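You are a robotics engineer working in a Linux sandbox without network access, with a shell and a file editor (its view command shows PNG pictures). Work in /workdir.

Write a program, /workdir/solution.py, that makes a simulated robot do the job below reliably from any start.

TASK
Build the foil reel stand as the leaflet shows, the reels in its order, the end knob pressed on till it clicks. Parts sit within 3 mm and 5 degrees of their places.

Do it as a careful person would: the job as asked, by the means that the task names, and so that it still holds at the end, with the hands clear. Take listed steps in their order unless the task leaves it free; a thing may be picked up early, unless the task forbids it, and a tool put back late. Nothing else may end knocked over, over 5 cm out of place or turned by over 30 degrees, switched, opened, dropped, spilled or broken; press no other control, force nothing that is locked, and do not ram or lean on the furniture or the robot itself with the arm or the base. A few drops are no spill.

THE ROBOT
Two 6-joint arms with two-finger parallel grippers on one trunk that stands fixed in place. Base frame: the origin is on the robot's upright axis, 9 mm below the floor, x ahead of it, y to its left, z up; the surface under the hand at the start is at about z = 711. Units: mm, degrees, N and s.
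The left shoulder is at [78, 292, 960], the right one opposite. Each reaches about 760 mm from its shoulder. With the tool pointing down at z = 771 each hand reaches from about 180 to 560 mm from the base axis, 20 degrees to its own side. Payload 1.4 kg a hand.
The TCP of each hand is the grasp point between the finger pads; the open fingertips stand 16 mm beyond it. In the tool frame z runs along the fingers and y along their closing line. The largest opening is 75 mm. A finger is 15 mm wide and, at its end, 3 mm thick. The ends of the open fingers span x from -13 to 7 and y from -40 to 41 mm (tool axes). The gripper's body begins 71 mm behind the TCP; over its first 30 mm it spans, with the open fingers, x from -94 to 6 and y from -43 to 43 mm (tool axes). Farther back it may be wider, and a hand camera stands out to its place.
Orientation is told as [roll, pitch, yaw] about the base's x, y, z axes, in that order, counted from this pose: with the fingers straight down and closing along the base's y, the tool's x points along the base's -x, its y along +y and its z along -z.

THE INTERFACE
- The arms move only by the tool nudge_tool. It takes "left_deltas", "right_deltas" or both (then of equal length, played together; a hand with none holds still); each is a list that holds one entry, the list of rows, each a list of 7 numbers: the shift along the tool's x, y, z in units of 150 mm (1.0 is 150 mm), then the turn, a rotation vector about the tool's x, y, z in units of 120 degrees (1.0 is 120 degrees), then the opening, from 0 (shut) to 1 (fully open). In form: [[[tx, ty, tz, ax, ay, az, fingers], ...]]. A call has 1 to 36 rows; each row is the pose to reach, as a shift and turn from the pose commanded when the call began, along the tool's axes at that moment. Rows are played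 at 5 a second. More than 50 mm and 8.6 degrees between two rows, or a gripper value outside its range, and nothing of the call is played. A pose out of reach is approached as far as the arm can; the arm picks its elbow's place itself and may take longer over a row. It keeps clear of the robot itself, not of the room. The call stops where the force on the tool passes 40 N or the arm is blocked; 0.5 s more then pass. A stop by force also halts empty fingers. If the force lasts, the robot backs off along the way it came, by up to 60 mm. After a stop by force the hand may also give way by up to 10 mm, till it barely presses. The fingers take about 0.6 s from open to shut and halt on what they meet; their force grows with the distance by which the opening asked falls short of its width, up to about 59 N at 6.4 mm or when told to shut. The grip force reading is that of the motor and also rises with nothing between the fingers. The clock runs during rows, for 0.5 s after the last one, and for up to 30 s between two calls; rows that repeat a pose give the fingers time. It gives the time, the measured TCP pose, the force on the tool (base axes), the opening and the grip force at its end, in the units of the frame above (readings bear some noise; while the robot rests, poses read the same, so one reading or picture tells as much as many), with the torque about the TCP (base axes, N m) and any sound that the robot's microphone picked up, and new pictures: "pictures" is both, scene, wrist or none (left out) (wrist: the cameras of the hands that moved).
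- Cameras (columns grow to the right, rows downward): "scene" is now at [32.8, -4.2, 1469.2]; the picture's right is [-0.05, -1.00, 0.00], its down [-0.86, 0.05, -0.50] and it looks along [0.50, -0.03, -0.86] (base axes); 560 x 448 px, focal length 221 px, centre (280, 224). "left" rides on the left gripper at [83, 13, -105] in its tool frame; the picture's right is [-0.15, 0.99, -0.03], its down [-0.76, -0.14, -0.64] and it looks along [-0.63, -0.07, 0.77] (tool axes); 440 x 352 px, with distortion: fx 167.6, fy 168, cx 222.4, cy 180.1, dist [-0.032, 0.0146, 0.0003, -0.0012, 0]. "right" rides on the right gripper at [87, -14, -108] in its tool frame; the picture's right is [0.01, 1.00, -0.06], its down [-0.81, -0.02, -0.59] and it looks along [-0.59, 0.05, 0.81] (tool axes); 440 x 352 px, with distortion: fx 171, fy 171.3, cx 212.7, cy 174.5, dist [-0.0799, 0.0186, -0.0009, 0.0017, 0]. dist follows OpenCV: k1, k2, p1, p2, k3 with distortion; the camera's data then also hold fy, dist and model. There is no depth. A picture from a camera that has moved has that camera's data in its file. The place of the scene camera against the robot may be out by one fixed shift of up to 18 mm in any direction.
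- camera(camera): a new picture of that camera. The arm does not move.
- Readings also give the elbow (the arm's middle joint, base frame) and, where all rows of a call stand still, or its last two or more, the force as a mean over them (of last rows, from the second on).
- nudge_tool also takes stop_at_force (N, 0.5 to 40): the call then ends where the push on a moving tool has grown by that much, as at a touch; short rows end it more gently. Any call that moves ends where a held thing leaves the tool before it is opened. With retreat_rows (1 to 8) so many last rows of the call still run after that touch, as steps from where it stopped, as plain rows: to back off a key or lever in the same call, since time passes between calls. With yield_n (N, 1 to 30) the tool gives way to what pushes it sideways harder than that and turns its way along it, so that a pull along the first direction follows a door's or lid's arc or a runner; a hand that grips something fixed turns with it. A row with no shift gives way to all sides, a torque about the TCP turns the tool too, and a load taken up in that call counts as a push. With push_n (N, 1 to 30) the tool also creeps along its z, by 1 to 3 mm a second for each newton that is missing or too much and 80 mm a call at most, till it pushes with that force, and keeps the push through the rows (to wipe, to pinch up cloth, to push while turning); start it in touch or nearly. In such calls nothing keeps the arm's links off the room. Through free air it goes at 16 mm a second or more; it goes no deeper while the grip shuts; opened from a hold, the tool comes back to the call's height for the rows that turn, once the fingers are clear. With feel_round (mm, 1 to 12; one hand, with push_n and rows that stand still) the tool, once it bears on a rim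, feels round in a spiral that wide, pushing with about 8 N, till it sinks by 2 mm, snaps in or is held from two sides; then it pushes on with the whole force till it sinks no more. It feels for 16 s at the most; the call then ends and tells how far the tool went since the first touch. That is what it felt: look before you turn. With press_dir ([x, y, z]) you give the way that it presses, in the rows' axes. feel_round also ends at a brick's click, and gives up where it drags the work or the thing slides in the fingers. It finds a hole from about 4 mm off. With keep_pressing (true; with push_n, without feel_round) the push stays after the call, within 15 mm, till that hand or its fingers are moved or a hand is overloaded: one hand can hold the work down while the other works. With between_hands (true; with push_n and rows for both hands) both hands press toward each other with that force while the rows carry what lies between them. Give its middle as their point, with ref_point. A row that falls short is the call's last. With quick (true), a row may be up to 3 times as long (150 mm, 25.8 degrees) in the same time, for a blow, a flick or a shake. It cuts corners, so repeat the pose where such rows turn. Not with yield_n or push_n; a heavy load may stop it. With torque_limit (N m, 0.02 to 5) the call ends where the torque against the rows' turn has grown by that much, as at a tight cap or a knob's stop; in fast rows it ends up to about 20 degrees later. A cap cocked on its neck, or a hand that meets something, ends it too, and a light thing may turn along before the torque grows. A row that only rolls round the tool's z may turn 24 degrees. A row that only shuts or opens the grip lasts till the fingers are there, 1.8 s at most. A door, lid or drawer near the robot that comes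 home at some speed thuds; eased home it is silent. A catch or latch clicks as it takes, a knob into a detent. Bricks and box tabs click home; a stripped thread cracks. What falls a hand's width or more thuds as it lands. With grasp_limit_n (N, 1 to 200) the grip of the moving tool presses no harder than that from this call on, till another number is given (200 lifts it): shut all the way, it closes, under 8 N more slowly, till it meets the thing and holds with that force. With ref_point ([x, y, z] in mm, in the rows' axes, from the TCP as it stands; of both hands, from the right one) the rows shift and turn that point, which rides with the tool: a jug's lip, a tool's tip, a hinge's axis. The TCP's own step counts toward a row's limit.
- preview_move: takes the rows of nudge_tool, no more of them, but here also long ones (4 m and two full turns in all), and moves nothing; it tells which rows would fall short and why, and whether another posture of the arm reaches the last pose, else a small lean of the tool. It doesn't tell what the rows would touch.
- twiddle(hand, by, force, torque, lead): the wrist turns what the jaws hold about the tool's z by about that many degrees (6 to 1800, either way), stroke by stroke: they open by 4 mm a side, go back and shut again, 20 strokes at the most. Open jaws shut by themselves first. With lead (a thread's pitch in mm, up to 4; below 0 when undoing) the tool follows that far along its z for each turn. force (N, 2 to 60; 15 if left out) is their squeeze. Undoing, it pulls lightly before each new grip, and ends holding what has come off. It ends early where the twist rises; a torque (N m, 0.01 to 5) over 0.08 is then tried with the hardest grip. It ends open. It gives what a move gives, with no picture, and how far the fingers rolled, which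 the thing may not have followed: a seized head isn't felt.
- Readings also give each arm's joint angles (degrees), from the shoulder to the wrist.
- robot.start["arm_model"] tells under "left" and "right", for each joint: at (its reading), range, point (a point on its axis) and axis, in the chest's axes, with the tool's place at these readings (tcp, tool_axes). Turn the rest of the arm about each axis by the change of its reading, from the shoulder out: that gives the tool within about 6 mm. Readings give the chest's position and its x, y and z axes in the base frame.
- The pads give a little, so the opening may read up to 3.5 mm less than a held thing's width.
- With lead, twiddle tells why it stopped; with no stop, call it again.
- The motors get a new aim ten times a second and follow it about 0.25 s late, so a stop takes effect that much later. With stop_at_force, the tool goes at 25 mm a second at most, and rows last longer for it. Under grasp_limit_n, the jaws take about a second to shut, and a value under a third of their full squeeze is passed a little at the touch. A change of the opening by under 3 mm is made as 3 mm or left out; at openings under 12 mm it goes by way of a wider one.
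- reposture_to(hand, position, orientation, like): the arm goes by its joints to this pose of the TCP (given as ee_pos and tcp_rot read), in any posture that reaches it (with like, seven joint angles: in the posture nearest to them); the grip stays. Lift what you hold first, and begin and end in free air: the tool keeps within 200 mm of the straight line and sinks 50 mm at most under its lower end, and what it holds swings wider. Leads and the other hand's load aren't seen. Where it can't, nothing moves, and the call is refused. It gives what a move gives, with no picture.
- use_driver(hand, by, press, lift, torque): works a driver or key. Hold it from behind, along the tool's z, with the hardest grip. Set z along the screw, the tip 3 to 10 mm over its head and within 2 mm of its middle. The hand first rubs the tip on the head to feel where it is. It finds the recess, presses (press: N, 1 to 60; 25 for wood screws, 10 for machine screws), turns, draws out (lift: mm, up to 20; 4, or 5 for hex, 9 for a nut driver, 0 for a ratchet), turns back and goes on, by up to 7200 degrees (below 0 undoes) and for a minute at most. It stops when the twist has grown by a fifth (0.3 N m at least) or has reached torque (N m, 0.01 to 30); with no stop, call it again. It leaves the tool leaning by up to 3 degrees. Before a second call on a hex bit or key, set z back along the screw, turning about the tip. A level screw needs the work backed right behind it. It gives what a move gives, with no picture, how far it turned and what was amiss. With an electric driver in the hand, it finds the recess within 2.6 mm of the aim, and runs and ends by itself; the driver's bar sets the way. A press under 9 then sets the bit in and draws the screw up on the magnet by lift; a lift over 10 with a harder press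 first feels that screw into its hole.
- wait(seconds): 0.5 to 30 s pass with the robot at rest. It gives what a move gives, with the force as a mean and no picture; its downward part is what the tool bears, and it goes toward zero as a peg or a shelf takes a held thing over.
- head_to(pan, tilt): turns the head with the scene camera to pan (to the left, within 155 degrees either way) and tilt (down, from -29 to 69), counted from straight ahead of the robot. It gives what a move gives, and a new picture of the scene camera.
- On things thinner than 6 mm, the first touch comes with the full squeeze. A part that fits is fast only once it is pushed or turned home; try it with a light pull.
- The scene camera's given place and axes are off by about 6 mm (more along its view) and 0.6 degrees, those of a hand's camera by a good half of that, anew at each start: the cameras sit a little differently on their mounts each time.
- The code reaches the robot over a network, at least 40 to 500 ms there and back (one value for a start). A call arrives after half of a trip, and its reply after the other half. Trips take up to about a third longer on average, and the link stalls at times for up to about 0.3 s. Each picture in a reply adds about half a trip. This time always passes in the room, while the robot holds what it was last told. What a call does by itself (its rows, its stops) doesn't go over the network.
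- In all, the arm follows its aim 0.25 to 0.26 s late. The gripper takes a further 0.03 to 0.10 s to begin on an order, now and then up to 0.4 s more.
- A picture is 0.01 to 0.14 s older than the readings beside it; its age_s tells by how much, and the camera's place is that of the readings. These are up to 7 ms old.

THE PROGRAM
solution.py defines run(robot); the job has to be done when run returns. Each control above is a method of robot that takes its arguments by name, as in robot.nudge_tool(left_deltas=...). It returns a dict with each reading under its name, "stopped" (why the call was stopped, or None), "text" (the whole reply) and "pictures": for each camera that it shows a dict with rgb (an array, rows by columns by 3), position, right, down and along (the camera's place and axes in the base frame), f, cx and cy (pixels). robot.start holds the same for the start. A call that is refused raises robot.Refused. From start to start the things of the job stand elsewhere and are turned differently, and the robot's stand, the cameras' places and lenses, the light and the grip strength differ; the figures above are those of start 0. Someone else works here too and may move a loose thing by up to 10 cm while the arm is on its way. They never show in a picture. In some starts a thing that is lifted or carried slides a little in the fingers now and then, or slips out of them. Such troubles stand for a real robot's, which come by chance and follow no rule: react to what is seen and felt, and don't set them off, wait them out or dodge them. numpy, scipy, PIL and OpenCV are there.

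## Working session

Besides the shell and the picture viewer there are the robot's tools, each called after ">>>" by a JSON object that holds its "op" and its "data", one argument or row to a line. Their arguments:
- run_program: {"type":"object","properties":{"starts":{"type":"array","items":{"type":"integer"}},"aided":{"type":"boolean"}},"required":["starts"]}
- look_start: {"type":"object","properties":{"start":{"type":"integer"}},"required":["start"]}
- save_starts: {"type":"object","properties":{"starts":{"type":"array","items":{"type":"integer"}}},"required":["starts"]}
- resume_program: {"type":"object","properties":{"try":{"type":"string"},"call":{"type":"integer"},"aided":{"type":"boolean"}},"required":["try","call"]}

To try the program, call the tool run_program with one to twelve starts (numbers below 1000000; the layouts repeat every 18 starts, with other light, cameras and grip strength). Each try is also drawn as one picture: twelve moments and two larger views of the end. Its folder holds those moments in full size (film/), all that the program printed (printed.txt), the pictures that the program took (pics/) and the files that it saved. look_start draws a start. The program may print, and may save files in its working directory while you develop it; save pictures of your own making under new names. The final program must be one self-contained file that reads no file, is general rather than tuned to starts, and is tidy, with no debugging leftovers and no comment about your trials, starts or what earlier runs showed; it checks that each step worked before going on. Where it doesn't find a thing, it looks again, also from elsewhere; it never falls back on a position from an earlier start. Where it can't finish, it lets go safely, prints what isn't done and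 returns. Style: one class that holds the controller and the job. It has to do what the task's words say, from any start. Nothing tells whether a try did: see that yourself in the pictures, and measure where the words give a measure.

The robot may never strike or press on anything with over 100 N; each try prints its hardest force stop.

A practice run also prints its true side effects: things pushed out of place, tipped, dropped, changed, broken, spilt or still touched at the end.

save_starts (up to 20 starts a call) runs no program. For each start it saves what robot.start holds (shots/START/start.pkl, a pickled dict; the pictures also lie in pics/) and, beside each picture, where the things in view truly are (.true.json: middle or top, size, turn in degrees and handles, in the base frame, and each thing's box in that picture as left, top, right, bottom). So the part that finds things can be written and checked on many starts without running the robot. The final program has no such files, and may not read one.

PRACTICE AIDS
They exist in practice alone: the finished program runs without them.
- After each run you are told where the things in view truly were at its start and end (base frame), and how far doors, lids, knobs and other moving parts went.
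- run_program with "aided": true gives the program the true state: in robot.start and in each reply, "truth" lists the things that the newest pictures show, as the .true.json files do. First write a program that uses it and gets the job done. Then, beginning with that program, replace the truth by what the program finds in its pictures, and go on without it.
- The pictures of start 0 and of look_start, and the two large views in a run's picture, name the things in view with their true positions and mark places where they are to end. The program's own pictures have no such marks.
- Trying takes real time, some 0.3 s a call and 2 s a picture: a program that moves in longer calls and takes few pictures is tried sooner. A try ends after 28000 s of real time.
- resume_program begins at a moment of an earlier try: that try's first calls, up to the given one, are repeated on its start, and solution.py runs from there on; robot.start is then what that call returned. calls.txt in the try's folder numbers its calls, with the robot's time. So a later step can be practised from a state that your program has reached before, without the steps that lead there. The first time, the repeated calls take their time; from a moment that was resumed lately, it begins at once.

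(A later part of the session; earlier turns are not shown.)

View /workdir/tmp/a.png

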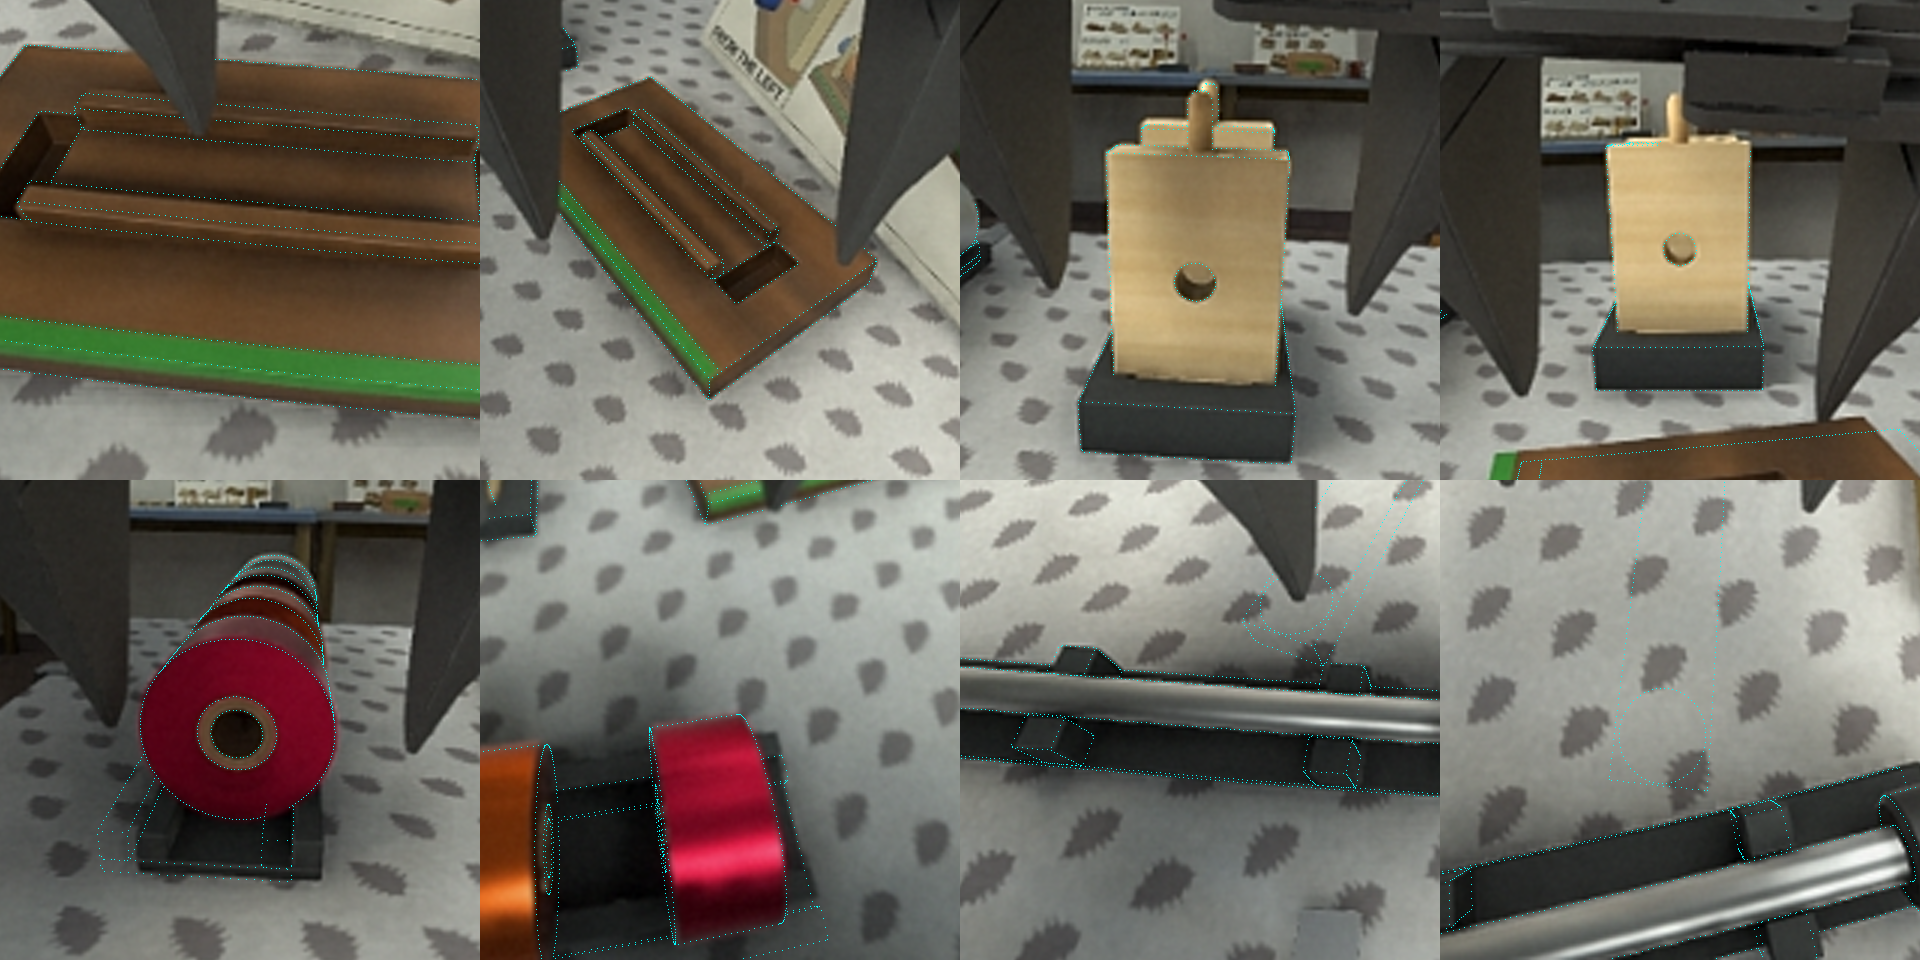

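```bash
cd /workdir && ls && wc -l src/* lib.py solution.py && cat src/kin.py src/cam.py
```

```text
lib.py
mont.py
pics
py
runs
shots
solution.py
src
start0
tmp
   69 src/cam.py
  185 src/dots.py
  118 src/fit.py
   94 src/kin.py
  156 src/parts.py
   27 lib.py
  157 solution.py
  806 total
from types import SimpleNamespace

import numpy as np
import cv2
from scipy.spatial import ConvexHull, cKDTree
from scipy.spatial.transform import Rotation

SIDE = {'left': 1.0, 'right': -1.0}
X, Y, Z = np.eye(3)
DOWN = np.diag([-1.0, 1.0, -1.0])


def unit(v):
    return v / np.linalg.norm(v, axis=-1, keepdims=True)


def turn(vector):
    """Rotation matrix of a rotation vector in degrees."""
    return cv2.Rodrigues(np.radians(np.asarray(vector, float)))[0]


def turn_of(matrix):
    """Rotation vector, in degrees, of a rotation matrix."""
    return Rotation.from_matrix(matrix[:3, :3]).as_rotvec(degrees=True)


def pose(place=(0, 0, 0), axes=None):
    result = np.eye(4)
    result[:3, 3] = place
    if axes is not None:
        result[:3, :3] = axes
    return result


def inverse(frame):
    return pose(-frame[:3, :3].T @ frame[:3, 3], frame[:3, :3].T)


def carry(frame, points):
    return np.asarray(points, float) @ frame[:3, :3].T + frame[:3, 3]


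def tool_axes(roll, pitch, yaw):
    return turn(Z * yaw) @ turn(Y * pitch) @ turn(X * roll) @ DOWN


# The arm: six joints, the fixed third reading left out.
SHOULDER_Z = 960.0
WRIST_TO_TCP = np.array([44.0, 0.0, 166.3])
LOW = np.array([-148.0, -88, 2, -88, 2, -118])
HIGH = np.array([173.0, 118, 175, 88, 178, 118])


def chain(hand, q):
    """Joint points, joint axes and the tool's pose at the joint angles q."""
    side = SIDE[hand]
    axes = np.array([-side * Z, Y, Y, Y, side * X, side * Z])
    links = ([20.0, 0, 0], [0, 0, 264.0], [245.0, 0, 60], [0, 0, -74.0], [0.0, 0, 0], DOWN @ WRIST_TO_TCP)
    place, rot = np.array([60.0, 300 * side, SHOULDER_Z]), np.eye(3)
    points, directions = [], []
    for axis, link, angle in zip(axes, links, q - np.array([0, 0, 90, 90, 90, 0])):
        points.append(place)
        directions.append(rot @ axis)
        rot = rot @ turn(axis * angle)
        place = place + rot @ link
    return np.array(points), np.array(directions), pose(place, rot @ DOWN)


def forward(hand, q):
    return chain(hand, q)[2]


def jacobian(hand, q):
    """Shift of the TCP (mm) and turn of the tool (degrees) for each degree of each joint."""
    points, axes, tool = chain(hand, q)
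    return np.vstack([np.radians(np.cross(axes, tool[:3, 3] - points)).T, axes.T])


def joints_for(hand, tool):
    """Joint angles that give this tool pose, or None where the arm is too short."""
    side = SIDE[hand]
    wrist = tool[:3, 3] - tool[:3, :3] @ WRIST_TO_TCP - [60.0, 300 * side, SHOULDER_Z]
    azimuth = np.degrees(np.arctan2(wrist[1], wrist[0]))
    m = turn(-Z * azimuth) @ tool[:3, :3] @ DOWN
    pitch, lean, roll = np.arctan2(m[0, 2], m[2, 2]), -np.arcsin(np.clip(m[1, 2], -1, 1)), np.arctan2(m[1, 0], m[1, 1])
    out, up = np.hypot(wrist[0], wrist[1]) - 20 + 74 * np.sin(pitch), wrist[2] + 74 * np.cos(pitch)
    span, upper, fore = np.hypot(out, up), 264.0, np.hypot(245, 60)
    if not 30 < span < upper + fore:
        return None
    shoulder = np.arctan2(out, up) - np.arccos((span ** 2 + upper ** 2 - fore ** 2) / (2 * span * upper))
    elbow = np.arccos((span ** 2 - upper ** 2 - fore ** 2) / (2 * upper * fore)) + np.arctan2(60, 245)
    rest = [shoulder, elbow, pitch + np.pi - shoulder - elbow, np.pi / 2 + side * lean, side * roll]
    return np.r_[-side * azimuth, np.degrees(rest)]


# Cameras. A camera's frame has x to the picture's right, y down and z along its view.
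def view_of(picture):
    """A picture with its lens and the pose that the robot gives for its camera."""
    u, _, vt = np.linalg.svd(np.array([picture['right'], picture['down'], picture['along']], float).T)
    dist = picture.get('dist')
    view = SimpleNamespace(
        rgb=np.asarray(picture['rgb'], np.float32), given=pose(picture['position'], u @ vt),
        focal=np.array([picture['f'], picture.get('fy', picture['f'])]), centre=np.array([picture['cx'], picture['cy']]) - 0.5,
        dist=np.zeros(5) if dist is None else np.asarray(dist, float))
    view.pose = view.given.copy()
    view.size = np.array(view.rgb.shape[1::-1])
    corners = rays(view, np.array([[0, 0], [1, 0], [0, 1], [1, 1]]) * view.size)
    view.widest = 1.05 * (corners[:, :2] ** 2).sum(1).max()
    return view


def rays(view, pixels):
    """Directions, in the camera's frame and with z = 1, of these pixels."""
    matrix = np.array([[view.focal[0], 0, view.centre[0]], [0, view.focal[1], view.centre[1]], [0, 0, 1]])
    flat = cv2.undistortPointsIter(np.asarray(pixels, float).reshape(-1, 1, 2), matrix, view.dist, None, None, (1, 20, 0))
    return np.c_[flat.reshape(-1, 2), np.ones(len(flat))]


def pixels_of(view, local):
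    """Pixels of points given in the camera's frame; far outside the picture for those out of view."""
    depth = np.maximum(local[..., 2], 1e-3)
    x, y = local[..., 0] / depth, local[..., 1] / depth
    k1, k2, p1, p2, k3 = view.dist
    out = x * x + y * y > view.widest
    x, y = np.where(out, 0, x), np.where(out, 0, y)
    r = x * x + y * y
    gain = 1 + r * (k1 + r * (k2 + r * k3))
    bent = np.stack([x * gain + 2 * p1 * x * y + p2 * (r + 2 * x * x), y * gain + p1 * (r + 2 * y * y) + 2 * p2 * x * y], -1)
    return np.where(out[..., None], -1000.0, bent * view.focal + view.centre)


def project(view, points):
    return pixels_of(view, carry(inverse(view.pose), points))


def in_picture(view, pixels, margin=0.0):
    return ((pixels >= margin) & (pixels <= view.size - 1 - margin)).all(-1)


def on_level(camera, directions, height=0.0):
    """Where rays given in a camera's frame meet the level plane at this height."""
    d = directions @ camera[:3, :3].T
    return camera[:3, 3] + d * ((height - camera[2, 3]) / np.minimum(d[..., 2:], -1e-3))


def sample(image, pixels):
    pixels = np.asarray(pixels, np.float32)
    grid = pixels if pixels.ndim == 3 else pixels.reshape(1, -1, 2)
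    values = cv2.remap(image, grid[..., 0], grid[..., 1], cv2.INTER_LINEAR, borderMode=cv2.BORDER_REPLICATE)
    return values.reshape(pixels.shape[:-1] + image.shape[2:])


def from_above(view, low, high, step, height=0.0):
    """The picture laid out on a level plane: colours, where they are seen, and the points."""
    x, y = np.meshgrid(np.arange(low[0], high[0], step), np.arange(low[1], high[1], step), indexing='ij')
    points = np.stack([x, y, np.full(x.shape, height)], -1)
    pixels = project(view, points)
    return sample(view.rgb, pixels), in_picture(view, pixels, 1), points


def blur(image, sigma):
    return cv2.GaussianBlur(image, (0, 0), sigma)
```

```bash
cd /workdir && cat src/dots.py
```

```text
# The spots of the table cloth serve as landmarks. The table's top is the plane z = 0.
def find_spots(view, reach):
    """Rays to the cloth's spots in a picture, out to this distance from the camera's foot."""
    step = 1.5
    foot = view.pose[:2, 3]
    low, high = np.maximum(foot - reach, (50, -750)), np.minimum(foot + reach, (900, 650))
    rgb, seen, _ = from_above(view, low, high, step)
    grey = np.log(blur(rgb.mean(2), 1.0) + 8)
    dark = blur(grey, 7 / step) - blur(grey, 3.6 / step)
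    whole = cv2.erode(seen.astype(np.uint8), np.ones((19, 19)), borderValue=0) > 0
    i, j = np.nonzero((dark == cv2.dilate(dark, np.ones((9, 9)))) & (dark > 0.025) & whole)
    if len(i) == 0:
        return np.zeros((0, 3))
    slope = np.stack([dark[i + 1, j] - dark[i - 1, j], dark[i, j + 1] - dark[i, j - 1]], 1) / 2
    mixed = (dark[i + 1, j + 1] + dark[i - 1, j - 1] - dark[i + 1, j - 1] - dark[i - 1, j + 1]) / 4
    bend = np.stack([dark[i + 1, j] + dark[i - 1, j] - 2 * dark[i, j] - 1e-7, mixed,
                     mixed, dark[i, j + 1] + dark[i, j - 1] - 2 * dark[i, j] - 1e-7], 1).reshape(-1, 2, 2)
    peaks = np.c_[i, j] - np.clip(np.linalg.solve(bend, slope[..., None])[..., 0], -1, 1)
    angles = np.arange(16) * np.pi / 8
    around = peaks[:, None, ::-1] + 12.5 / step * np.c_[np.cos(angles), np.sin(angles)]
    ring = sample(grey, around) - sample(grey, peaks[:, ::-1])[:, None]
    contrast = np.median(ring, 1)
    colour = sample(blur(rgb, 1.5), around)
    tint = (np.ptp(colour, axis=2) / (colour.mean(2) + 10)).max(1)
    good = (contrast > 0.12) & (contrast < 0.9) & (ring.min(1) > 0.45 * contrast) & (ring.max(1) < 1.6 * contrast) & (tint < 0.3)
    local = carry(inverse(view.pose), np.c_[low + peaks[good] * step, np.zeros(good.sum())])
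    distance = np.linalg.norm(local, axis=1)
    coarse = local[:, 2] * distance / view.pose[2, 3] / view.focal[0]
    return (local / local[:, 2:])[coarse < 6.0]


def skew(v):
    result = np.zeros(v.shape + (3,))
    result[..., 2, 1], result[..., 0, 2], result[..., 1, 0] = v[..., 0], v[..., 1], v[..., 2]
    return result - np.swapaxes(result, -1, -2)


def moved(frame, change):
    """A frame after a shift (mm) and a turn about its own origin (degrees), both in world axes."""
    return pose(frame[:3, 3] + change[:3], turn(change[3:]) @ frame[:3, :3])


def change_to(frame, goal):
    return np.r_[goal[:3, 3] - frame[:3, 3], turn_of(goal[:3, :3] @ frame[:3, :3].T)]


def spot_errors(view, camera, spots, marks):
    """Weighted misfit of marks against spots, with its slopes by the camera's pose and by the marks."""
    arm = np.c_[marks, np.zeros(len(marks))] - camera[:3, 3]
    local = arm @ camera[:3, :3]
    depth = np.maximum(local[:, 2:], 10.0)
    by_point = (np.eye(3) - (local / depth)[:, :, None] * Z)[:, :2] @ camera[:3, :3].T / depth[..., None]
    by_mark = by_point[..., :2]
    spread = (0.08 / view.focal[0]) ** 2 * np.eye(2) + 0.15 ** 2 * by_mark @ by_mark.transpose(0, 2, 1)
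    weight = np.linalg.inv(np.linalg.cholesky(spread))
    error = weight @ (local / depth - spots)[:, :2, None]
    return error[..., 0], weight @ np.concatenate([-by_point, np.radians(by_point @ skew(arm))], 2), weight @ by_mark


def fit_camera(view, camera, spots, marks, guess, tolerance, rounds=2):
    """The camera pose that lays these spots on their marks, tied loosely to a guess."""
    tie = 1 / np.array([15, 15, 15, 5, 5, 5.0]) ** 2
    for _ in range(rounds):
        error, slope, _ = spot_errors(view, camera, spots, marks)
        trust = 1 / (1 + (error ** 2).sum(1) / tolerance ** 2) / max(1, tolerance / 2) ** 2
        firmness = np.einsum('n,nij,nik->jk', trust, slope, slope) + np.diag(tie)
        pull = np.einsum('n,nij,ni->j', trust, slope, error) - tie * change_to(camera, guess)
        camera = moved(camera, -np.linalg.solve(firmness, pull))
    return camera, firmness


def match_spots(view, marks, search):
    """The best match of a view's spots with the marks that lies within search mm, or None."""
    if len(view.spots) < 8:
        return None
    tree, guess = cKDTree(marks), view.pose
    hits = on_level(guess, view.spots)[:, :2]
    company = (np.linalg.norm(hits[:, None] - hits, axis=2) < 60) @ (tree.query(hits)[0] < 16).astype(float)
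    merit = company - np.linalg.norm(hits - guess[:2, 3], axis=1) / 25
    best = None
    for _ in range(4):
        seed = np.argmax(merit)
        apart = np.linalg.norm(hits - hits[seed], axis=1)
        merit[apart < 45] -= 100
        for mark in tree.query_ball_point(hits[seed], search):
            camera = moved(guess, np.r_[marks[mark] - hits[seed], np.zeros(4)])
            for radius, gate, tolerance in ((35, 9, 16), (60, 8, 12), (95, 7, 8), (150, 6, 5), (240, 5, 3), (900, 4, 2), (900, 3, 2)):
                gap, nearest = tree.query(on_level(camera, view.spots)[:, :2])
                use = (gap < gate) & (apart < radius)
                camera, firmness = fit_camera(view, camera, view.spots[use], marks[nearest[use]], guess, tolerance)
            misfit = np.linalg.norm(spot_errors(view, camera, view.spots, marks[nearest])[0], axis=1)
            good = misfit < 4
            score = np.exp(-misfit ** 2 / 12).sum() - 0.2 * ((gap < 12) & ~good).sum()
            if best is None or score > best.score:
                best = SimpleNamespace(score=score, pose=camera, firmness=firmness, share=good.sum() / max(1, (gap < 12).sum()),
                                       spots=np.nonzero(misfit < 6)[0], marks=nearest[misfit < 6])
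        if best is not None and best.share > 0.75 and best.score > 14:
            break
    return best


# How an arm truly stands differs from its readings. The errors, six numbers each: joint offsets,
# sag for each N m, play, the arm's mount, the camera's mount, and what is left near the present posture.
ERROR_MEAN = np.r_[np.zeros(6), 0.04, 0.04, 0.04, 0.58, 0.58, 0.5, 0.19, 0.07, 0.03, 0.11, 0.14, 0.1,
                   0, 0, 0, 0, -0.6, 0, np.zeros(12)]
ERROR_SPREAD = np.r_[1.5, 0.5, 0.7, 2.2, 2.2, 2.5, 0.01, 0.02, 0.05, 0.12, 0.2, 0.01, np.full(6, 0.025),
                     1.5, 1.5, 1.5, 0.25, 0.6, 0.25, 0.7, 0.5, 0.7, 0.22, 0.22, 0.22, 0.06, 0.05, 0.05, 0.1, 0.1, 0.1]
VIEW_SPREAD = np.array([0.25, 0.25, 0.25, 0.05, 0.05, 0.05])


def lever(arm):
    """Carries a shift and turn over to a point that lies this far off."""
    result = np.eye(6)
    result[:3, 3:] = -np.radians(skew(np.asarray(arm, float)))
    return result


def true_poses(state, errors):
    """Tool and camera poses over the table for an arm's readings, and the camera's slope by the errors."""
    points, axes, tool = chain(state.hand, state.q)
    masses = ((1, points[1:3].mean(0), 1.5), (2, points[2:4].mean(0), 1.0), (3, points[4], 0.45), (5, points[5] + tool[:3, 2] * 60, 0.9))
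    load = state.load + sum(-0.00981 * mass * np.cross(axes, at - points)[:, 2] * (np.arange(6) <= last) for last, at, mass in masses)
    q = state.q + errors[:6] + errors[6:12] * load - errors[12:18] * state.slack + errors[30:]
    mount = pose(points[0])
    tool = moved(mount, errors[18:24]) @ inverse(mount) @ forward(state.hand, q)
    camera = tool @ moved(state.eye, errors[24:30])
    by_joint = lever(camera[:3, 3] - tool[:3, 3]) @ jacobian(state.hand, q)
    slope = np.hstack([by_joint, by_joint * load, -by_joint * state.slack, lever(camera[:3, 3] - points[0] - errors[18:21]),
                       np.kron(np.eye(2), tool[:3, :3]), by_joint])
    return tool, camera, slope


def survey_fit(scene, views, marks, table):
    """Fits the marks, the cameras' poses and both arms' errors to a scene view and some hand views."""
    views = [scene] + views
    first = {'left': 0, 'right': 36}
    errors = np.tile(ERROR_MEAN, 2)
    errors[[20, 56]] = -table
    expected, spread = errors.copy(), np.diag(np.tile(ERROR_SPREAD, 2) ** 2)
    spread[np.ix_([20, 56], [20, 56])] += 20.0 ** 2
    given = moved(scene.given, np.r_[0, 0, -table, 0, 0, 0])
    count = 72 + 6 * len(views)
    for _ in range(6):
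        firmness, pull = np.eye(count + marks.size) * 1e-6, np.zeros(count + marks.size)
        firmness[:72, :72] = np.linalg.inv(spread)
        pull[:72] = firmness[:72, :72] @ (errors - expected)
        for k, view in enumerate(views):
            own = 72 + 6 * k + np.arange(6)
            error, by_pose, by_mark = spot_errors(view, view.pose, view.spots[view.match.spots], marks[view.match.marks])
            trust, slope = 1 / (1 + (error ** 2).sum(1) / 4), np.concatenate([by_pose, by_mark], 2)
            index = np.c_[np.tile(own, (len(error), 1)), count + 2 * view.match.marks[:, None] + [0, 1]]
            np.add.at(firmness, (index[:, :, None], index[:, None]), np.einsum('n,nij,nik->njk', trust, slope, slope))
            np.add.at(pull, index, np.einsum('n,nij,ni->nj', trust, slope, error))
            if view is scene:
                index, slope, error = own, np.eye(6), change_to(given, view.pose)
                weight = np.diag(1 / np.array([12, 12, 20, 0.5, 0.5, 0.5]) ** 2)
            else:
                arm = first[view.state.hand] + np.arange(36)
                _, camera, by_error = true_poses(view.state, errors[arm])
                index, slope, error = np.r_[own, arm[:30]], np.c_[np.eye(6), -by_error[:, :30]], change_to(camera, view.pose)
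                local = by_error[:, 30:] * ERROR_SPREAD[30:]
                weight = np.linalg.inv(local @ local.T + np.diag(VIEW_SPREAD ** 2))
            firmness[np.ix_(index, index)] += slope.T @ weight @ slope
            pull[index] += slope.T @ weight @ error
        step = -np.linalg.solve(firmness, pull)
        errors, marks = errors + step[:72], marks + step[count:].reshape(-1, 2)
        for k, view in enumerate(views):
            view.pose = moved(view.pose, step[72 + 6 * k:78 + 6 * k])
    doubt = np.linalg.inv(firmness[:count, :count])
    return marks, {hand: (errors[k:k + 36], doubt[k:k + 36, k:k + 36]) for hand, k in first.items()}


def read_joints(hand, reply):
    """The best estimate of the joint angles from a reply's angles and tool pose."""
    q = np.delete(np.array(reply[hand + '_joint angles'], float), 2)
    weight = 1 / np.array([0.1, 0.1, 0.1, 0.06, 0.06, 0.06])
    slope = jacobian(hand, q) * weight[:, None]
    error = weight * change_to(forward(hand, q), read_pose(hand, reply))
    return q + np.linalg.solve(slope.T @ slope + np.eye(6) / 0.05 ** 2, slope.T @ error)


def read_pose(hand, reply):
    return pose(reply[hand + '_ee_pos'], tool_axes(*reply[hand + '_tcp_rot']))
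```

```bash
cd /workdir && cat src/parts.py src/fit.py lib.py
```

```text
# Models of the parts at full size; a start's parts are these times one scale. In the stand's frame
# x runs from the knob to the spindle's head, z is up, and the green edge lies at -y.
BASE_TOP, RAIL_TOP, RAIL_IN, RAIL_OUT, RAIL_END = 20.0, 30.0, 14.5, 21.5, 64.0
POCKET_X, POCKET_A, POCKET_B = 73.5, 8.75, 20.75
TENON, CHEEK_TOP, PEG_TOP, PEG_R, HOLE_Z, HOLE_R = 12.0, 80.0, 100.0, 4.0, 35.0, 7.0
REEL_R, REEL_HALF, CORE_R, BORE_R = 28.0, 15.0, 11.5, 7.75
SHAFT, SHAFT_R, HEAD, HEAD_R, CONE = 184.0, 6.0, 20.0, 13.0, 9.0
KNOB_HALF, KNOB_R, SOCKET_R = 11.0, 13.0, 6.3
BAR_A, BAR_B, BAR_C, EYE_X, EYE_R = 92.0, 13.0, 9.0, 73.5, 5.0
BASE_B, STRIPE, STRIPE_LOW, CHEEK_A, CHEEK_B = 55.0, 47.0, 12.0, 8.0, 28.0
COLOURS = {
    'cloth': (185, 185, 185), 'brown': (115, 75, 48), 'pocket': (50, 32, 20), 'green': (62, 140, 55), 'wood': (205, 172, 120),
    'hole': (105, 85, 58), 'yellow': (230, 210, 115), 'red': (150, 14, 40), 'copper': (165, 72, 20), 'dark': (62, 28, 16),
    'silver': (150, 152, 152), 'core': (150, 108, 70), 'blue': (45, 88, 160), 'socket': (18, 35, 70), 'black': (46, 47, 47),
    'steel': (165, 165, 165), 'hand': (72, 72, 72), 'paper': (215, 213, 195)}
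MATERIALS = list(COLOURS)
REELS = ('red', 'copper', 'dark', 'silver')


def solid(material, corners, lines=(), rings=(), tube=None, painted=False):
    """A convex body with the edges that show on it; a painted one only colours a surface."""
    corners = np.array(corners, float)
    planes = np.unique(ConvexHull(corners).equations.round(6), axis=0)
    return SimpleNamespace(material=MATERIALS.index(material), corners=corners, planes=planes, lines=list(lines), rings=list(rings),
                           tube=tube, painted=painted, middle=corners.mean(0),
                           radius=np.linalg.norm(corners - corners.mean(0), axis=1).max())


def box(material, xs, ys, zs, painted=False, plain=False):
    corners = np.array([[x, y, z] for x in xs for y in ys for z in zs], float)
    pairs = [(a, b) for a in range(8) for b in range(a) if a ^ b in (1, 2, 4) and not (painted and (a & b & 1) == 0)]
    return solid(material, corners, [] if plain else [(corners[a], corners[b]) for a, b in pairs], painted=painted)


def circle(centre, axis, radius, count):
    first = unit(np.cross(axis, Y))
    angles = np.arange(count)[:, None] * 2 * np.pi / count
    return centre + radius * (np.cos(angles) * first + np.sin(angles) * np.cross(axis, first))


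def rod(material, start, end, radius, end_radius=None, painted=False, rims=(0, 1)):
    ends, radii = np.array([start, end], float), (radius, end_radius or radius)
    axis = unit(ends[1] - ends[0])
    corners = np.vstack([circle(at, axis, r, 32 if radius > 20 else 20) for at, r in zip(ends, radii)])
    return solid(material, corners, rings=[(ends[k], axis, radii[k]) for k in rims], tube=None if painted else (ends, radii), painted=painted)


def bore(material, half, radius, middle=(0, 0, 0), axis=X):
    return rod(material, middle - half * axis, middle + half * axis, radius, painted=True)


def shape_of(kind):
    if kind == 'base':
        shape = [box('brown', (-105, 105), (-BASE_B, BASE_B), (0, BASE_TOP)),
                 box('green', (-104.9, 104.9), (-BASE_B - 0.05, -STRIPE), (STRIPE_LOW, BASE_TOP + 0.05), True, True)]
        shape[1].lines = [(np.array([-104, -STRIPE, BASE_TOP]), np.array([104, -STRIPE, BASE_TOP]))]
        for s in (-1, 1):
            shape += [box('brown', (-RAIL_END, RAIL_END), (s * RAIL_IN, s * RAIL_OUT), (BASE_TOP, RAIL_TOP)),
                      box('pocket', (s * POCKET_X - POCKET_A, s * POCKET_X + POCKET_A), (-POCKET_B, POCKET_B), (19, BASE_TOP + 0.05), True)]
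        return shape
    if kind == 'cheek':
        return [box('wood', (-CHEEK_A, CHEEK_A), (-CHEEK_B, CHEEK_B), (0, CHEEK_TOP)),
                box('wood', (-CHEEK_A, CHEEK_A), (-20, 20), (-TENON, 0)),
                rod('wood', Z * CHEEK_TOP, Z * (PEG_TOP - 3), PEG_R, rims=()),
                rod('wood', Z * (PEG_TOP - 3), Z * PEG_TOP, PEG_R, 2.0, rims=(1,)), bore('hole', CHEEK_A + 0.05, HOLE_R, Z * HOLE_Z)]
    if kind in REELS:
        return [rod(kind, -X * REEL_HALF, X * REEL_HALF, REEL_R), bore('core', REEL_HALF + 0.05, CORE_R), bore('pocket', REEL_HALF + 0.1, BORE_R)]
    if kind == 'spindle':
        return [rod('steel', -X * (SHAFT - CONE), X * 0, SHAFT_R, rims=(1,)), rod('black', X * 0, X * HEAD, HEAD_R),
                rod('steel', -X * (SHAFT - CONE), -X * SHAFT, SHAFT_R, 2.4, rims=(1,))]
    if kind == 'knob':
        return [rod('blue', -X * KNOB_HALF, X * KNOB_HALF, KNOB_R), rod('socket', X * 0, X * (KNOB_HALF + 0.05), SOCKET_R, painted=True, rims=(1,))]
    if kind == 'bar':
        return [box('yellow', (-BAR_A, BAR_A), (-BAR_B, BAR_B), (-BAR_C, BAR_C))] + [bore('hole', BAR_C + 0.05, EYE_R, X * s * EYE_X, Z) for s in (-1, 1)]
    if kind == 'cheek rack':
        return [box('black', (-CR_A, CR_A), (-CR_B, CR_B), (0, CR_C))]
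    if kind == 'reel rack':
        return [box('black', (-RR_A, RR_A), (-RR_B, RR_B), (0, 4))] + [box('black', (-RR_A, RR_A), (s * 18, s * RR_B), (4, RR_C)) for s in (-1, 1)]
    if kind == 'knob rack':
        return [box('black', (-KR_A, KR_A), (-KR_B, KR_B), (0, 3))] + [box('black', (-KR_A, KR_A), (s * 9.5, s * KR_B), (3, KR_C)) for s in (-1, 1)]
    return [box('black', (SR_0, SR_1), (-SR_B, SR_B), (0, 4))] + [
        box('black', (x - 6, x + 6), (s * 6.5, s * SR_B), (4, SR_C)) for x in (SR_X0, SR_X1) for s in (-1, 1)]


CR_A, CR_B, CR_C, RR_A, RR_B, RR_C, KR_A, KR_B, KR_C = 62.0, 38.0, 16.0, 131.0, 26.0, 12.0, 16.0, 16.0, 8.0
SR_0, SR_1, SR_B, SR_C, SR_X0, SR_X1 = -196.0, 12.0, 16.0, 20.0, -122.0, -36.0


def finger_shape(gap, side):
    """One finger in the tool's frame: its pointed end, its middle and its root."""
    def corners(*rows):
        return np.array([[x, side * (gap / 2 + y), z] for z, near, far, thick in rows for x in (near, far) for y in (0, thick)])

    tip, pad, neck, root, heel = (16, 5, -3, 2), (-13, 8, -26, 8.5), (-40, 10, -49, 19), (-55, 12, -92, 24), (-68, 12, -92, 24)
    return [solid('hand', corners(tip, pad)), solid('hand', corners(pad, neck)), solid('hand', corners(neck, root, heel))]


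def hand_shape(gap):
    return finger_shape(gap, 1) + finger_shape(gap, -1) + [
        box('hand', (-94, 3), (-43, 43), (-95, -71), plain=True), box('hand', (-45, 11), (-gap / 2 - 22, 38 - gap / 2), (-76, -63), plain=True),
        solid('hand', rod('hand', (-44, 0, -95), (-44, 0, -200), 31).corners)]


def thing(kind, frame, scale=1.0):
    return SimpleNamespace(kind=kind, pose=frame, scale=scale, shape=shape_of(kind))


def placed(item):
    """The matrix that takes a model's points to the table's frame."""
    return item.pose @ np.diag([item.scale] * 3 + [1.0])


def cast(items, origin, directions):
    """For each unit ray: the distance to the first surface, its material, and the number of its thing."""
    distance = origin[2] / np.maximum(-directions[:, 2], 1e-6)
    material, owner = np.zeros(len(directions), int), np.full(len(directions), -1)
    for number, item in enumerate(items):
        start, along = carry(inverse(item.pose), origin) / item.scale, directions @ item.pose[:3, :3]
        for body in item.shape:
            offset = body.middle - start
            near = np.nonzero(offset @ offset - (along @ offset) ** 2 < body.radius ** 2)[0]
            if len(near) == 0:
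                continue
            rate = along[near] @ body.planes[:, :3].T
            reach = -item.scale * (body.planes[:, :3] @ start + body.planes[:, 3]) / np.where(rate == 0, 1e-12, rate)
            enter, leave = np.where(rate < 0, reach, -np.inf).max(1), np.where(rate >= 0, reach, np.inf).min(1)
            hit = (enter < leave) & (enter > 0) & (enter < distance[near])
            distance[near[hit]], material[near[hit]], owner[near[hit]] = enter[hit], body.material, number
    return distance, material, owner


def edge_points(item, eye, spacing):
    """Points on a thing's edges and outlines as seen from eye, with the edges' directions."""
    eye = carry(inverse(item.pose), eye) / item.scale
    points, tangents = [], []
    for body in item.shape:
        lines = list(body.lines)
        if body.tube:
            ends, radii = body.tube
            axis = unit(ends[1] - ends[0])
            across = np.cross(axis, eye - ends[0])
            away = np.linalg.norm(across)
            cosine = (radii[0] + (radii[1] - radii[0]) * ((eye - ends[0]) @ axis) / np.linalg.norm(ends[1] - ends[0])) / max(away, 1e-6)
            if abs(cosine) < 0.95:
                outward = [cosine * np.cross(across, axis) / away + s * np.sqrt(1 - cosine ** 2) * across / away for s in (-1, 1)]
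                lines += [(ends[0] + radii[0] * out, ends[1] + radii[1] * out) for out in outward]
        for start, end in lines:
            count = max(1, int(np.linalg.norm(end - start) / spacing))
            points.append(start + (np.arange(count)[:, None] + 0.5) / count * (end - start))
            tangents.append(np.tile(unit(end - start), (count, 1)))
        for centre, axis, radius in body.rings:
            points.append(circle(centre, axis, radius, max(8, int(8 * radius / spacing))))
            tangents.append(np.cross(axis, points[-1] - centre) / radius)
    return carry(placed(item), np.vstack(points)), np.vstack(tangents) @ item.pose[:3, :3].T


# Fitting models to pictures by their edges. Brightness counts less than hue, as the cloth is spotted in grey.
OPPONENT = np.array([[0.2, 0.2, 0.2], [0.8, -0.8, 0], [0.45, 0.45, -0.9]], np.float32)
PALETTE = np.array(list(COLOURS.values()), float)
STEP = 0.5


def opponent(view):
    """The picture, white-balanced on the cloth, as brightness and two colour differences."""
    if not hasattr(view, 'opponent'):
        view.white = np.full(3, 185.0, np.float32)
        if len(view.spots) > 5:
            between = project(view, on_level(view.pose, view.spots) + [9, 9, 0])
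            colours = sample(view.rgb, between)
            unclipped = colours[colours.max(1) <= max(245, np.percentile(colours.max(1), 20))]
            view.white = np.median(unclipped / unclipped.mean(1, keepdims=True), 0) * np.median(colours)
        view.even = view.rgb * (185 / view.white).astype(np.float32)
        view.opponent = blur(view.even @ OPPONENT.T, 0.6)
    return view.opponent


def edge_probes(view, items, others, reach):
    """Visible edge points of some things, and how much each offset across the edge looks like it."""
    eye = view.pose[:3, 3]
    found = [edge_points(item, eye, max(2.0, 2.2 * np.linalg.norm(item.pose[:3, 3] - eye) / view.focal[0])) for item in items]
    points, tangents = (np.vstack(column) for column in zip(*found))
    pixels = project(view, points)
    along = project(view, points + 0.1 * tangents) - pixels
    size = np.linalg.norm(along, axis=1) * 10 * np.linalg.norm(points - eye, axis=1) / view.focal[0]
    keep = in_picture(view, pixels, 3) & (size > 0.1) & (points[:, 2] > -1)
    if keep.sum() < 4:
        return None
    points, pixels, along, size = points[keep], pixels[keep], unit(along[keep]), size[keep]
    normals = along[:, ::-1] * [1, -1]
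    beside = pixels + np.array([-0.35, 0.35, -1.8, 1.8, -4, 4])[:, None, None] * normals
    distance, material, _ = (a.reshape(6, -1) for a in cast(items + others, eye, unit(rays(view, beside)) @ view.pose[:3, :3].T))
    colours = (PALETTE @ OPPONENT.T)[material]
    jump = colours[1] - colours[0]
    keep = distance[:2].min(0) > np.linalg.norm(points - eye, axis=1) * 0.97
    keep &= (material[0] == material[2]) & (material[1] == material[3]) & (material[0] != material[1])
    if items[0].kind != 'hand':
        keep &= (material != MATERIALS.index('hand'))[:4].all(0) | (material[:2] == MATERIALS.index('hand')).any(0)
    if keep.sum() < 4:
        return None
    points, pixels, along, normals, jump, size, material = (a[keep] for a in (points, pixels, along, normals, jump, size, material.T))
    offsets = np.arange(-reach - 1, reach + 1.01, STEP)
    line = pixels[:, None] + offsets[:, None] * normals[:, None]
    profile = sum(sample(opponent(view), line + shift * along[:, None]) for shift in (-0.9, 0, 0.9)) / 3
    slope = profile[:, 2:] - profile[:, :-2]
    # Where hue differs, light and shade may turn the step in brightness either way.
    hued = np.linalg.norm(jump[:, 1:], axis=1) > 25
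    vague = ~hued & (np.linalg.norm(jump, axis=1) < 35)
    signed = np.einsum('nkc,nc->nk', slope, unit(jump * np.where(hued[:, None], [0.3, 1, 1], 1)))
    response = np.where(vague[:, None], np.linalg.norm(slope, axis=2), np.maximum(signed, 0))
    strength = response / (response + np.maximum(0.07 * np.linalg.norm(jump, axis=1, keepdims=True), 4))
    peak = np.zeros(response.shape, bool)
    peak[:, 1:-1] = (response[:, 1:-1] > response[:, :-2]) & (response[:, 1:-1] >= response[:, 2:]) & (strength[:, 1:-1] > 0.3)
    before, after = np.roll(response, 1, 1), np.roll(response, -1, 1)
    at = offsets[1:-1] + STEP * np.clip((after - before) / (2 * np.maximum(2 * response - before - after, 1e-6)), -1, 1)
    by_point = np.stack([((project(view, points + 0.1 * axis) - pixels) * normals).sum(1) * 10 for axis in (X, Y, Z)], 1)
    return dict(points=points, by_point=by_point, strength=strength, merit=strength * peak, at=at, pixels=pixels, normals=normals,
                weight=np.minimum(size, 1) * np.where(vague, 0.3, 1))


def best_guess(slope, probes, spread):
    """The change of pose, drawn from this spread, that puts the most edges where the pictures have them."""
    draws = np.random.default_rng(0).standard_normal((400, len(spread)))
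    strength, middle, mean = probes['strength'], probes['strength'].shape[1] // 2, np.zeros(len(spread))
    for width in (3.0, 2.0, 1.0, 0.6):
        smooth = np.pad(cv2.GaussianBlur(strength ** 2, (15, 1), width), ((0, 0), (1, 1)))
        tries = np.vstack([mean, mean + draws @ np.linalg.cholesky(spread).T])
        column = np.clip(np.rint(slope @ tries.T / STEP).astype(int) + middle + 1, 0, smooth.shape[1] - 1)
        best = tries[np.argsort(-probes['weight'] @ np.take_along_axis(smooth, column, 1))[:16]]
        mean, spread = best[0], np.cov(best.T) + 0.05 * spread
    return mean


def fit_things(views, items, others, spread, scale_spread=1e-3):
    """Moves some things, as one body, onto their edges in the views.

    spread is the covariance of the first thing's shift and turn. Gives the share of the edge points
    that are borne out, their number, and the covariance that is left.
    """
    prior = np.diag(np.r_[np.full(6, 1e-6), scale_spread ** 2])
    prior[:6, :6] += spread
    total, result = np.zeros(7), SimpleNamespace(share=0.0, count=0, spread=spread, change=np.zeros(6))
    for reach, width in ((14, 1.0), (6, 0.15), (3, 0), (3, 0)):
        found = [p for p in (edge_probes(view, items, others + view.hands, reach) for view in views) if p]
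        if not found:
            break
        probes = {key: np.concatenate([p[key] for p in found]) for key in found[0]}
        origin, by_point, rows = items[0].pose[:3, 3].copy(), probes['by_point'], np.arange(len(probes['at']))
        slope = np.c_[by_point, np.radians(np.cross(probes['points'] - origin, by_point)),
                      ((probes['points'] - origin * [1, 1, 0]) * by_point).sum(1) / 100]
        change = best_guess(slope, probes, prior * width) if width else np.zeros(7)
        for gate in (1.5, 1.0, 0.7, 0.5):
            apart = probes['at'] - (slope @ change)[:, None]
            merit = probes['merit'] ** 2 / (1 + (apart / gate / 1.5) ** 2) ** 2
            pick = merit.argmax(1)
            weight = probes['weight'] * merit[rows, pick] / 0.45 ** 2
            firmness = slope.T @ (slope * weight[:, None]) + np.linalg.inv(prior)
            change = np.linalg.solve(firmness, slope.T @ (weight * probes['at'][rows, pick]) - np.linalg.solve(prior, total))
        total += change
        motion = moved(pose(origin), change[:6]) @ pose(-origin)
        for item in items:
            item.pose = motion @ moved(item.pose, np.r_[(item.pose[:3, 3] - origin * [1, 1, 0]) * change[6] / 100, 0, 0, 0])
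            item.scale *= 1 + change[6] / 100
        borne = (np.abs(apart[rows, pick]) < 0.9) & (probes['merit'][rows, pick] > 0.4)
        result = SimpleNamespace(share=np.average(borne, weights=probes['weight']), count=probes['weight'].sum(),
                                 spread=np.linalg.inv(firmness)[:6, :6], change=total[:6], probes=probes, apart=apart[rows, pick], borne=borne)
    return result


def spread_of(*deviations, axes=None):
    """A pose's covariance from six deviations along these axes."""
    basis = np.kron(np.eye(2), np.eye(3) if axes is None else axes[:3, :3])
    return basis @ np.diag(np.square(deviations)) @ basis.T

import pickle,json,glob,os,sys,time
for f in os.environ.get('PARTS','kin cam dots parts fit find leaf plan job').split():
    p=f'/workdir/src/{f}.py'
    if os.path.exists(p): exec(compile(open(p).read(),p,'exec'))
np.set_printoptions(precision=2,suppress=True,linewidth=170)
def save(n,im): cv2.imwrite('/workdir/tmp/'+n+'.png',np.clip(im,0,255).astype(np.uint8)[...,::-1] if im.ndim==3 else np.clip(im,0,255).astype(np.uint8))
def ortho(v,F,a,b,ra,rb,off=(0,0,0),sc=4,grid=10):
    A,B=np.meshgrid(np.arange(ra[0],ra[1],1/sc),np.arange(rb[0],rb[1],1/sc))
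    P=carry(F,A[...,None]*a+B[...,None]*b+np.array(off)); im=np.ascontiguousarray(np.clip(sample(v.rgb.astype(np.float32),project(v,P))*1.4,0,255).astype(np.uint8))
    for x in range(int(np.ceil(ra[0]/grid))*grid,ra[1],grid):
        for y in range(int(np.ceil(rb[0]/grid))*grid,rb[1],grid): cv2.circle(im,(int((x-ra[0])*sc),int((y-rb[0])*sc)),2 if x%50==0 and y%50==0 else 1,(255,0,0) if x==0 or y==0 else (0,255,255),-1)
    return im
def tile(ims,cols):
    H=max(i.shape[0] for i in ims);W=max(i.shape[1] for i in ims)
    ims=[cv2.copyMakeBorder(i,0,H-i.shape[0],0,W-i.shape[1],0) for i in ims]
    while len(ims)%cols: ims.append(np.zeros_like(ims[0]))
    return np.vstack([np.hstack(ims[i:i+cols]) for i in range(0,len(ims),cols)])
def draw(v,items,sc=3,crop=None,rot=True,allv=False):
    im=cv2.resize(np.clip(v.rgb,0,255).astype(np.uint8),None,fx=sc,fy=sc,interpolation=cv2.INTER_CUBIC); eye=v.pose[:3,3]; PP=[]
    for it in items:
        if not any(b.lines or b.rings for b in it.shape): continue
        P,_=edge_points(it,eye,max(1,1.5*np.linalg.norm(it.pose[:3,3]-eye)/v.focal[0])); d,_,_=cast(items+getattr(v,'hands',[]),eye,unit(P-eye))
        p=project(v,P[allv|(d>np.linalg.norm(P-eye,axis=1)-2)]); p=p[in_picture(v,p)]; PP.append(p)
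        for x,y in ((p+.5)*sc).astype(int): im[y,x]=(0,255,255)
    if crop and len(PP[0]):
        c=((PP[0].min(0)+PP[0].max(0))/2*sc).astype(int); c=np.clip(c,crop//2,np.array(im.shape[1::-1])-crop//2); im=im[c[1]-crop//2:c[1]+crop//2,c[0]-crop//2:c[0]+crop//2]
    return np.ascontiguousarray(im[::-1,::-1]) if rot and v.size[0]==440 else im
```

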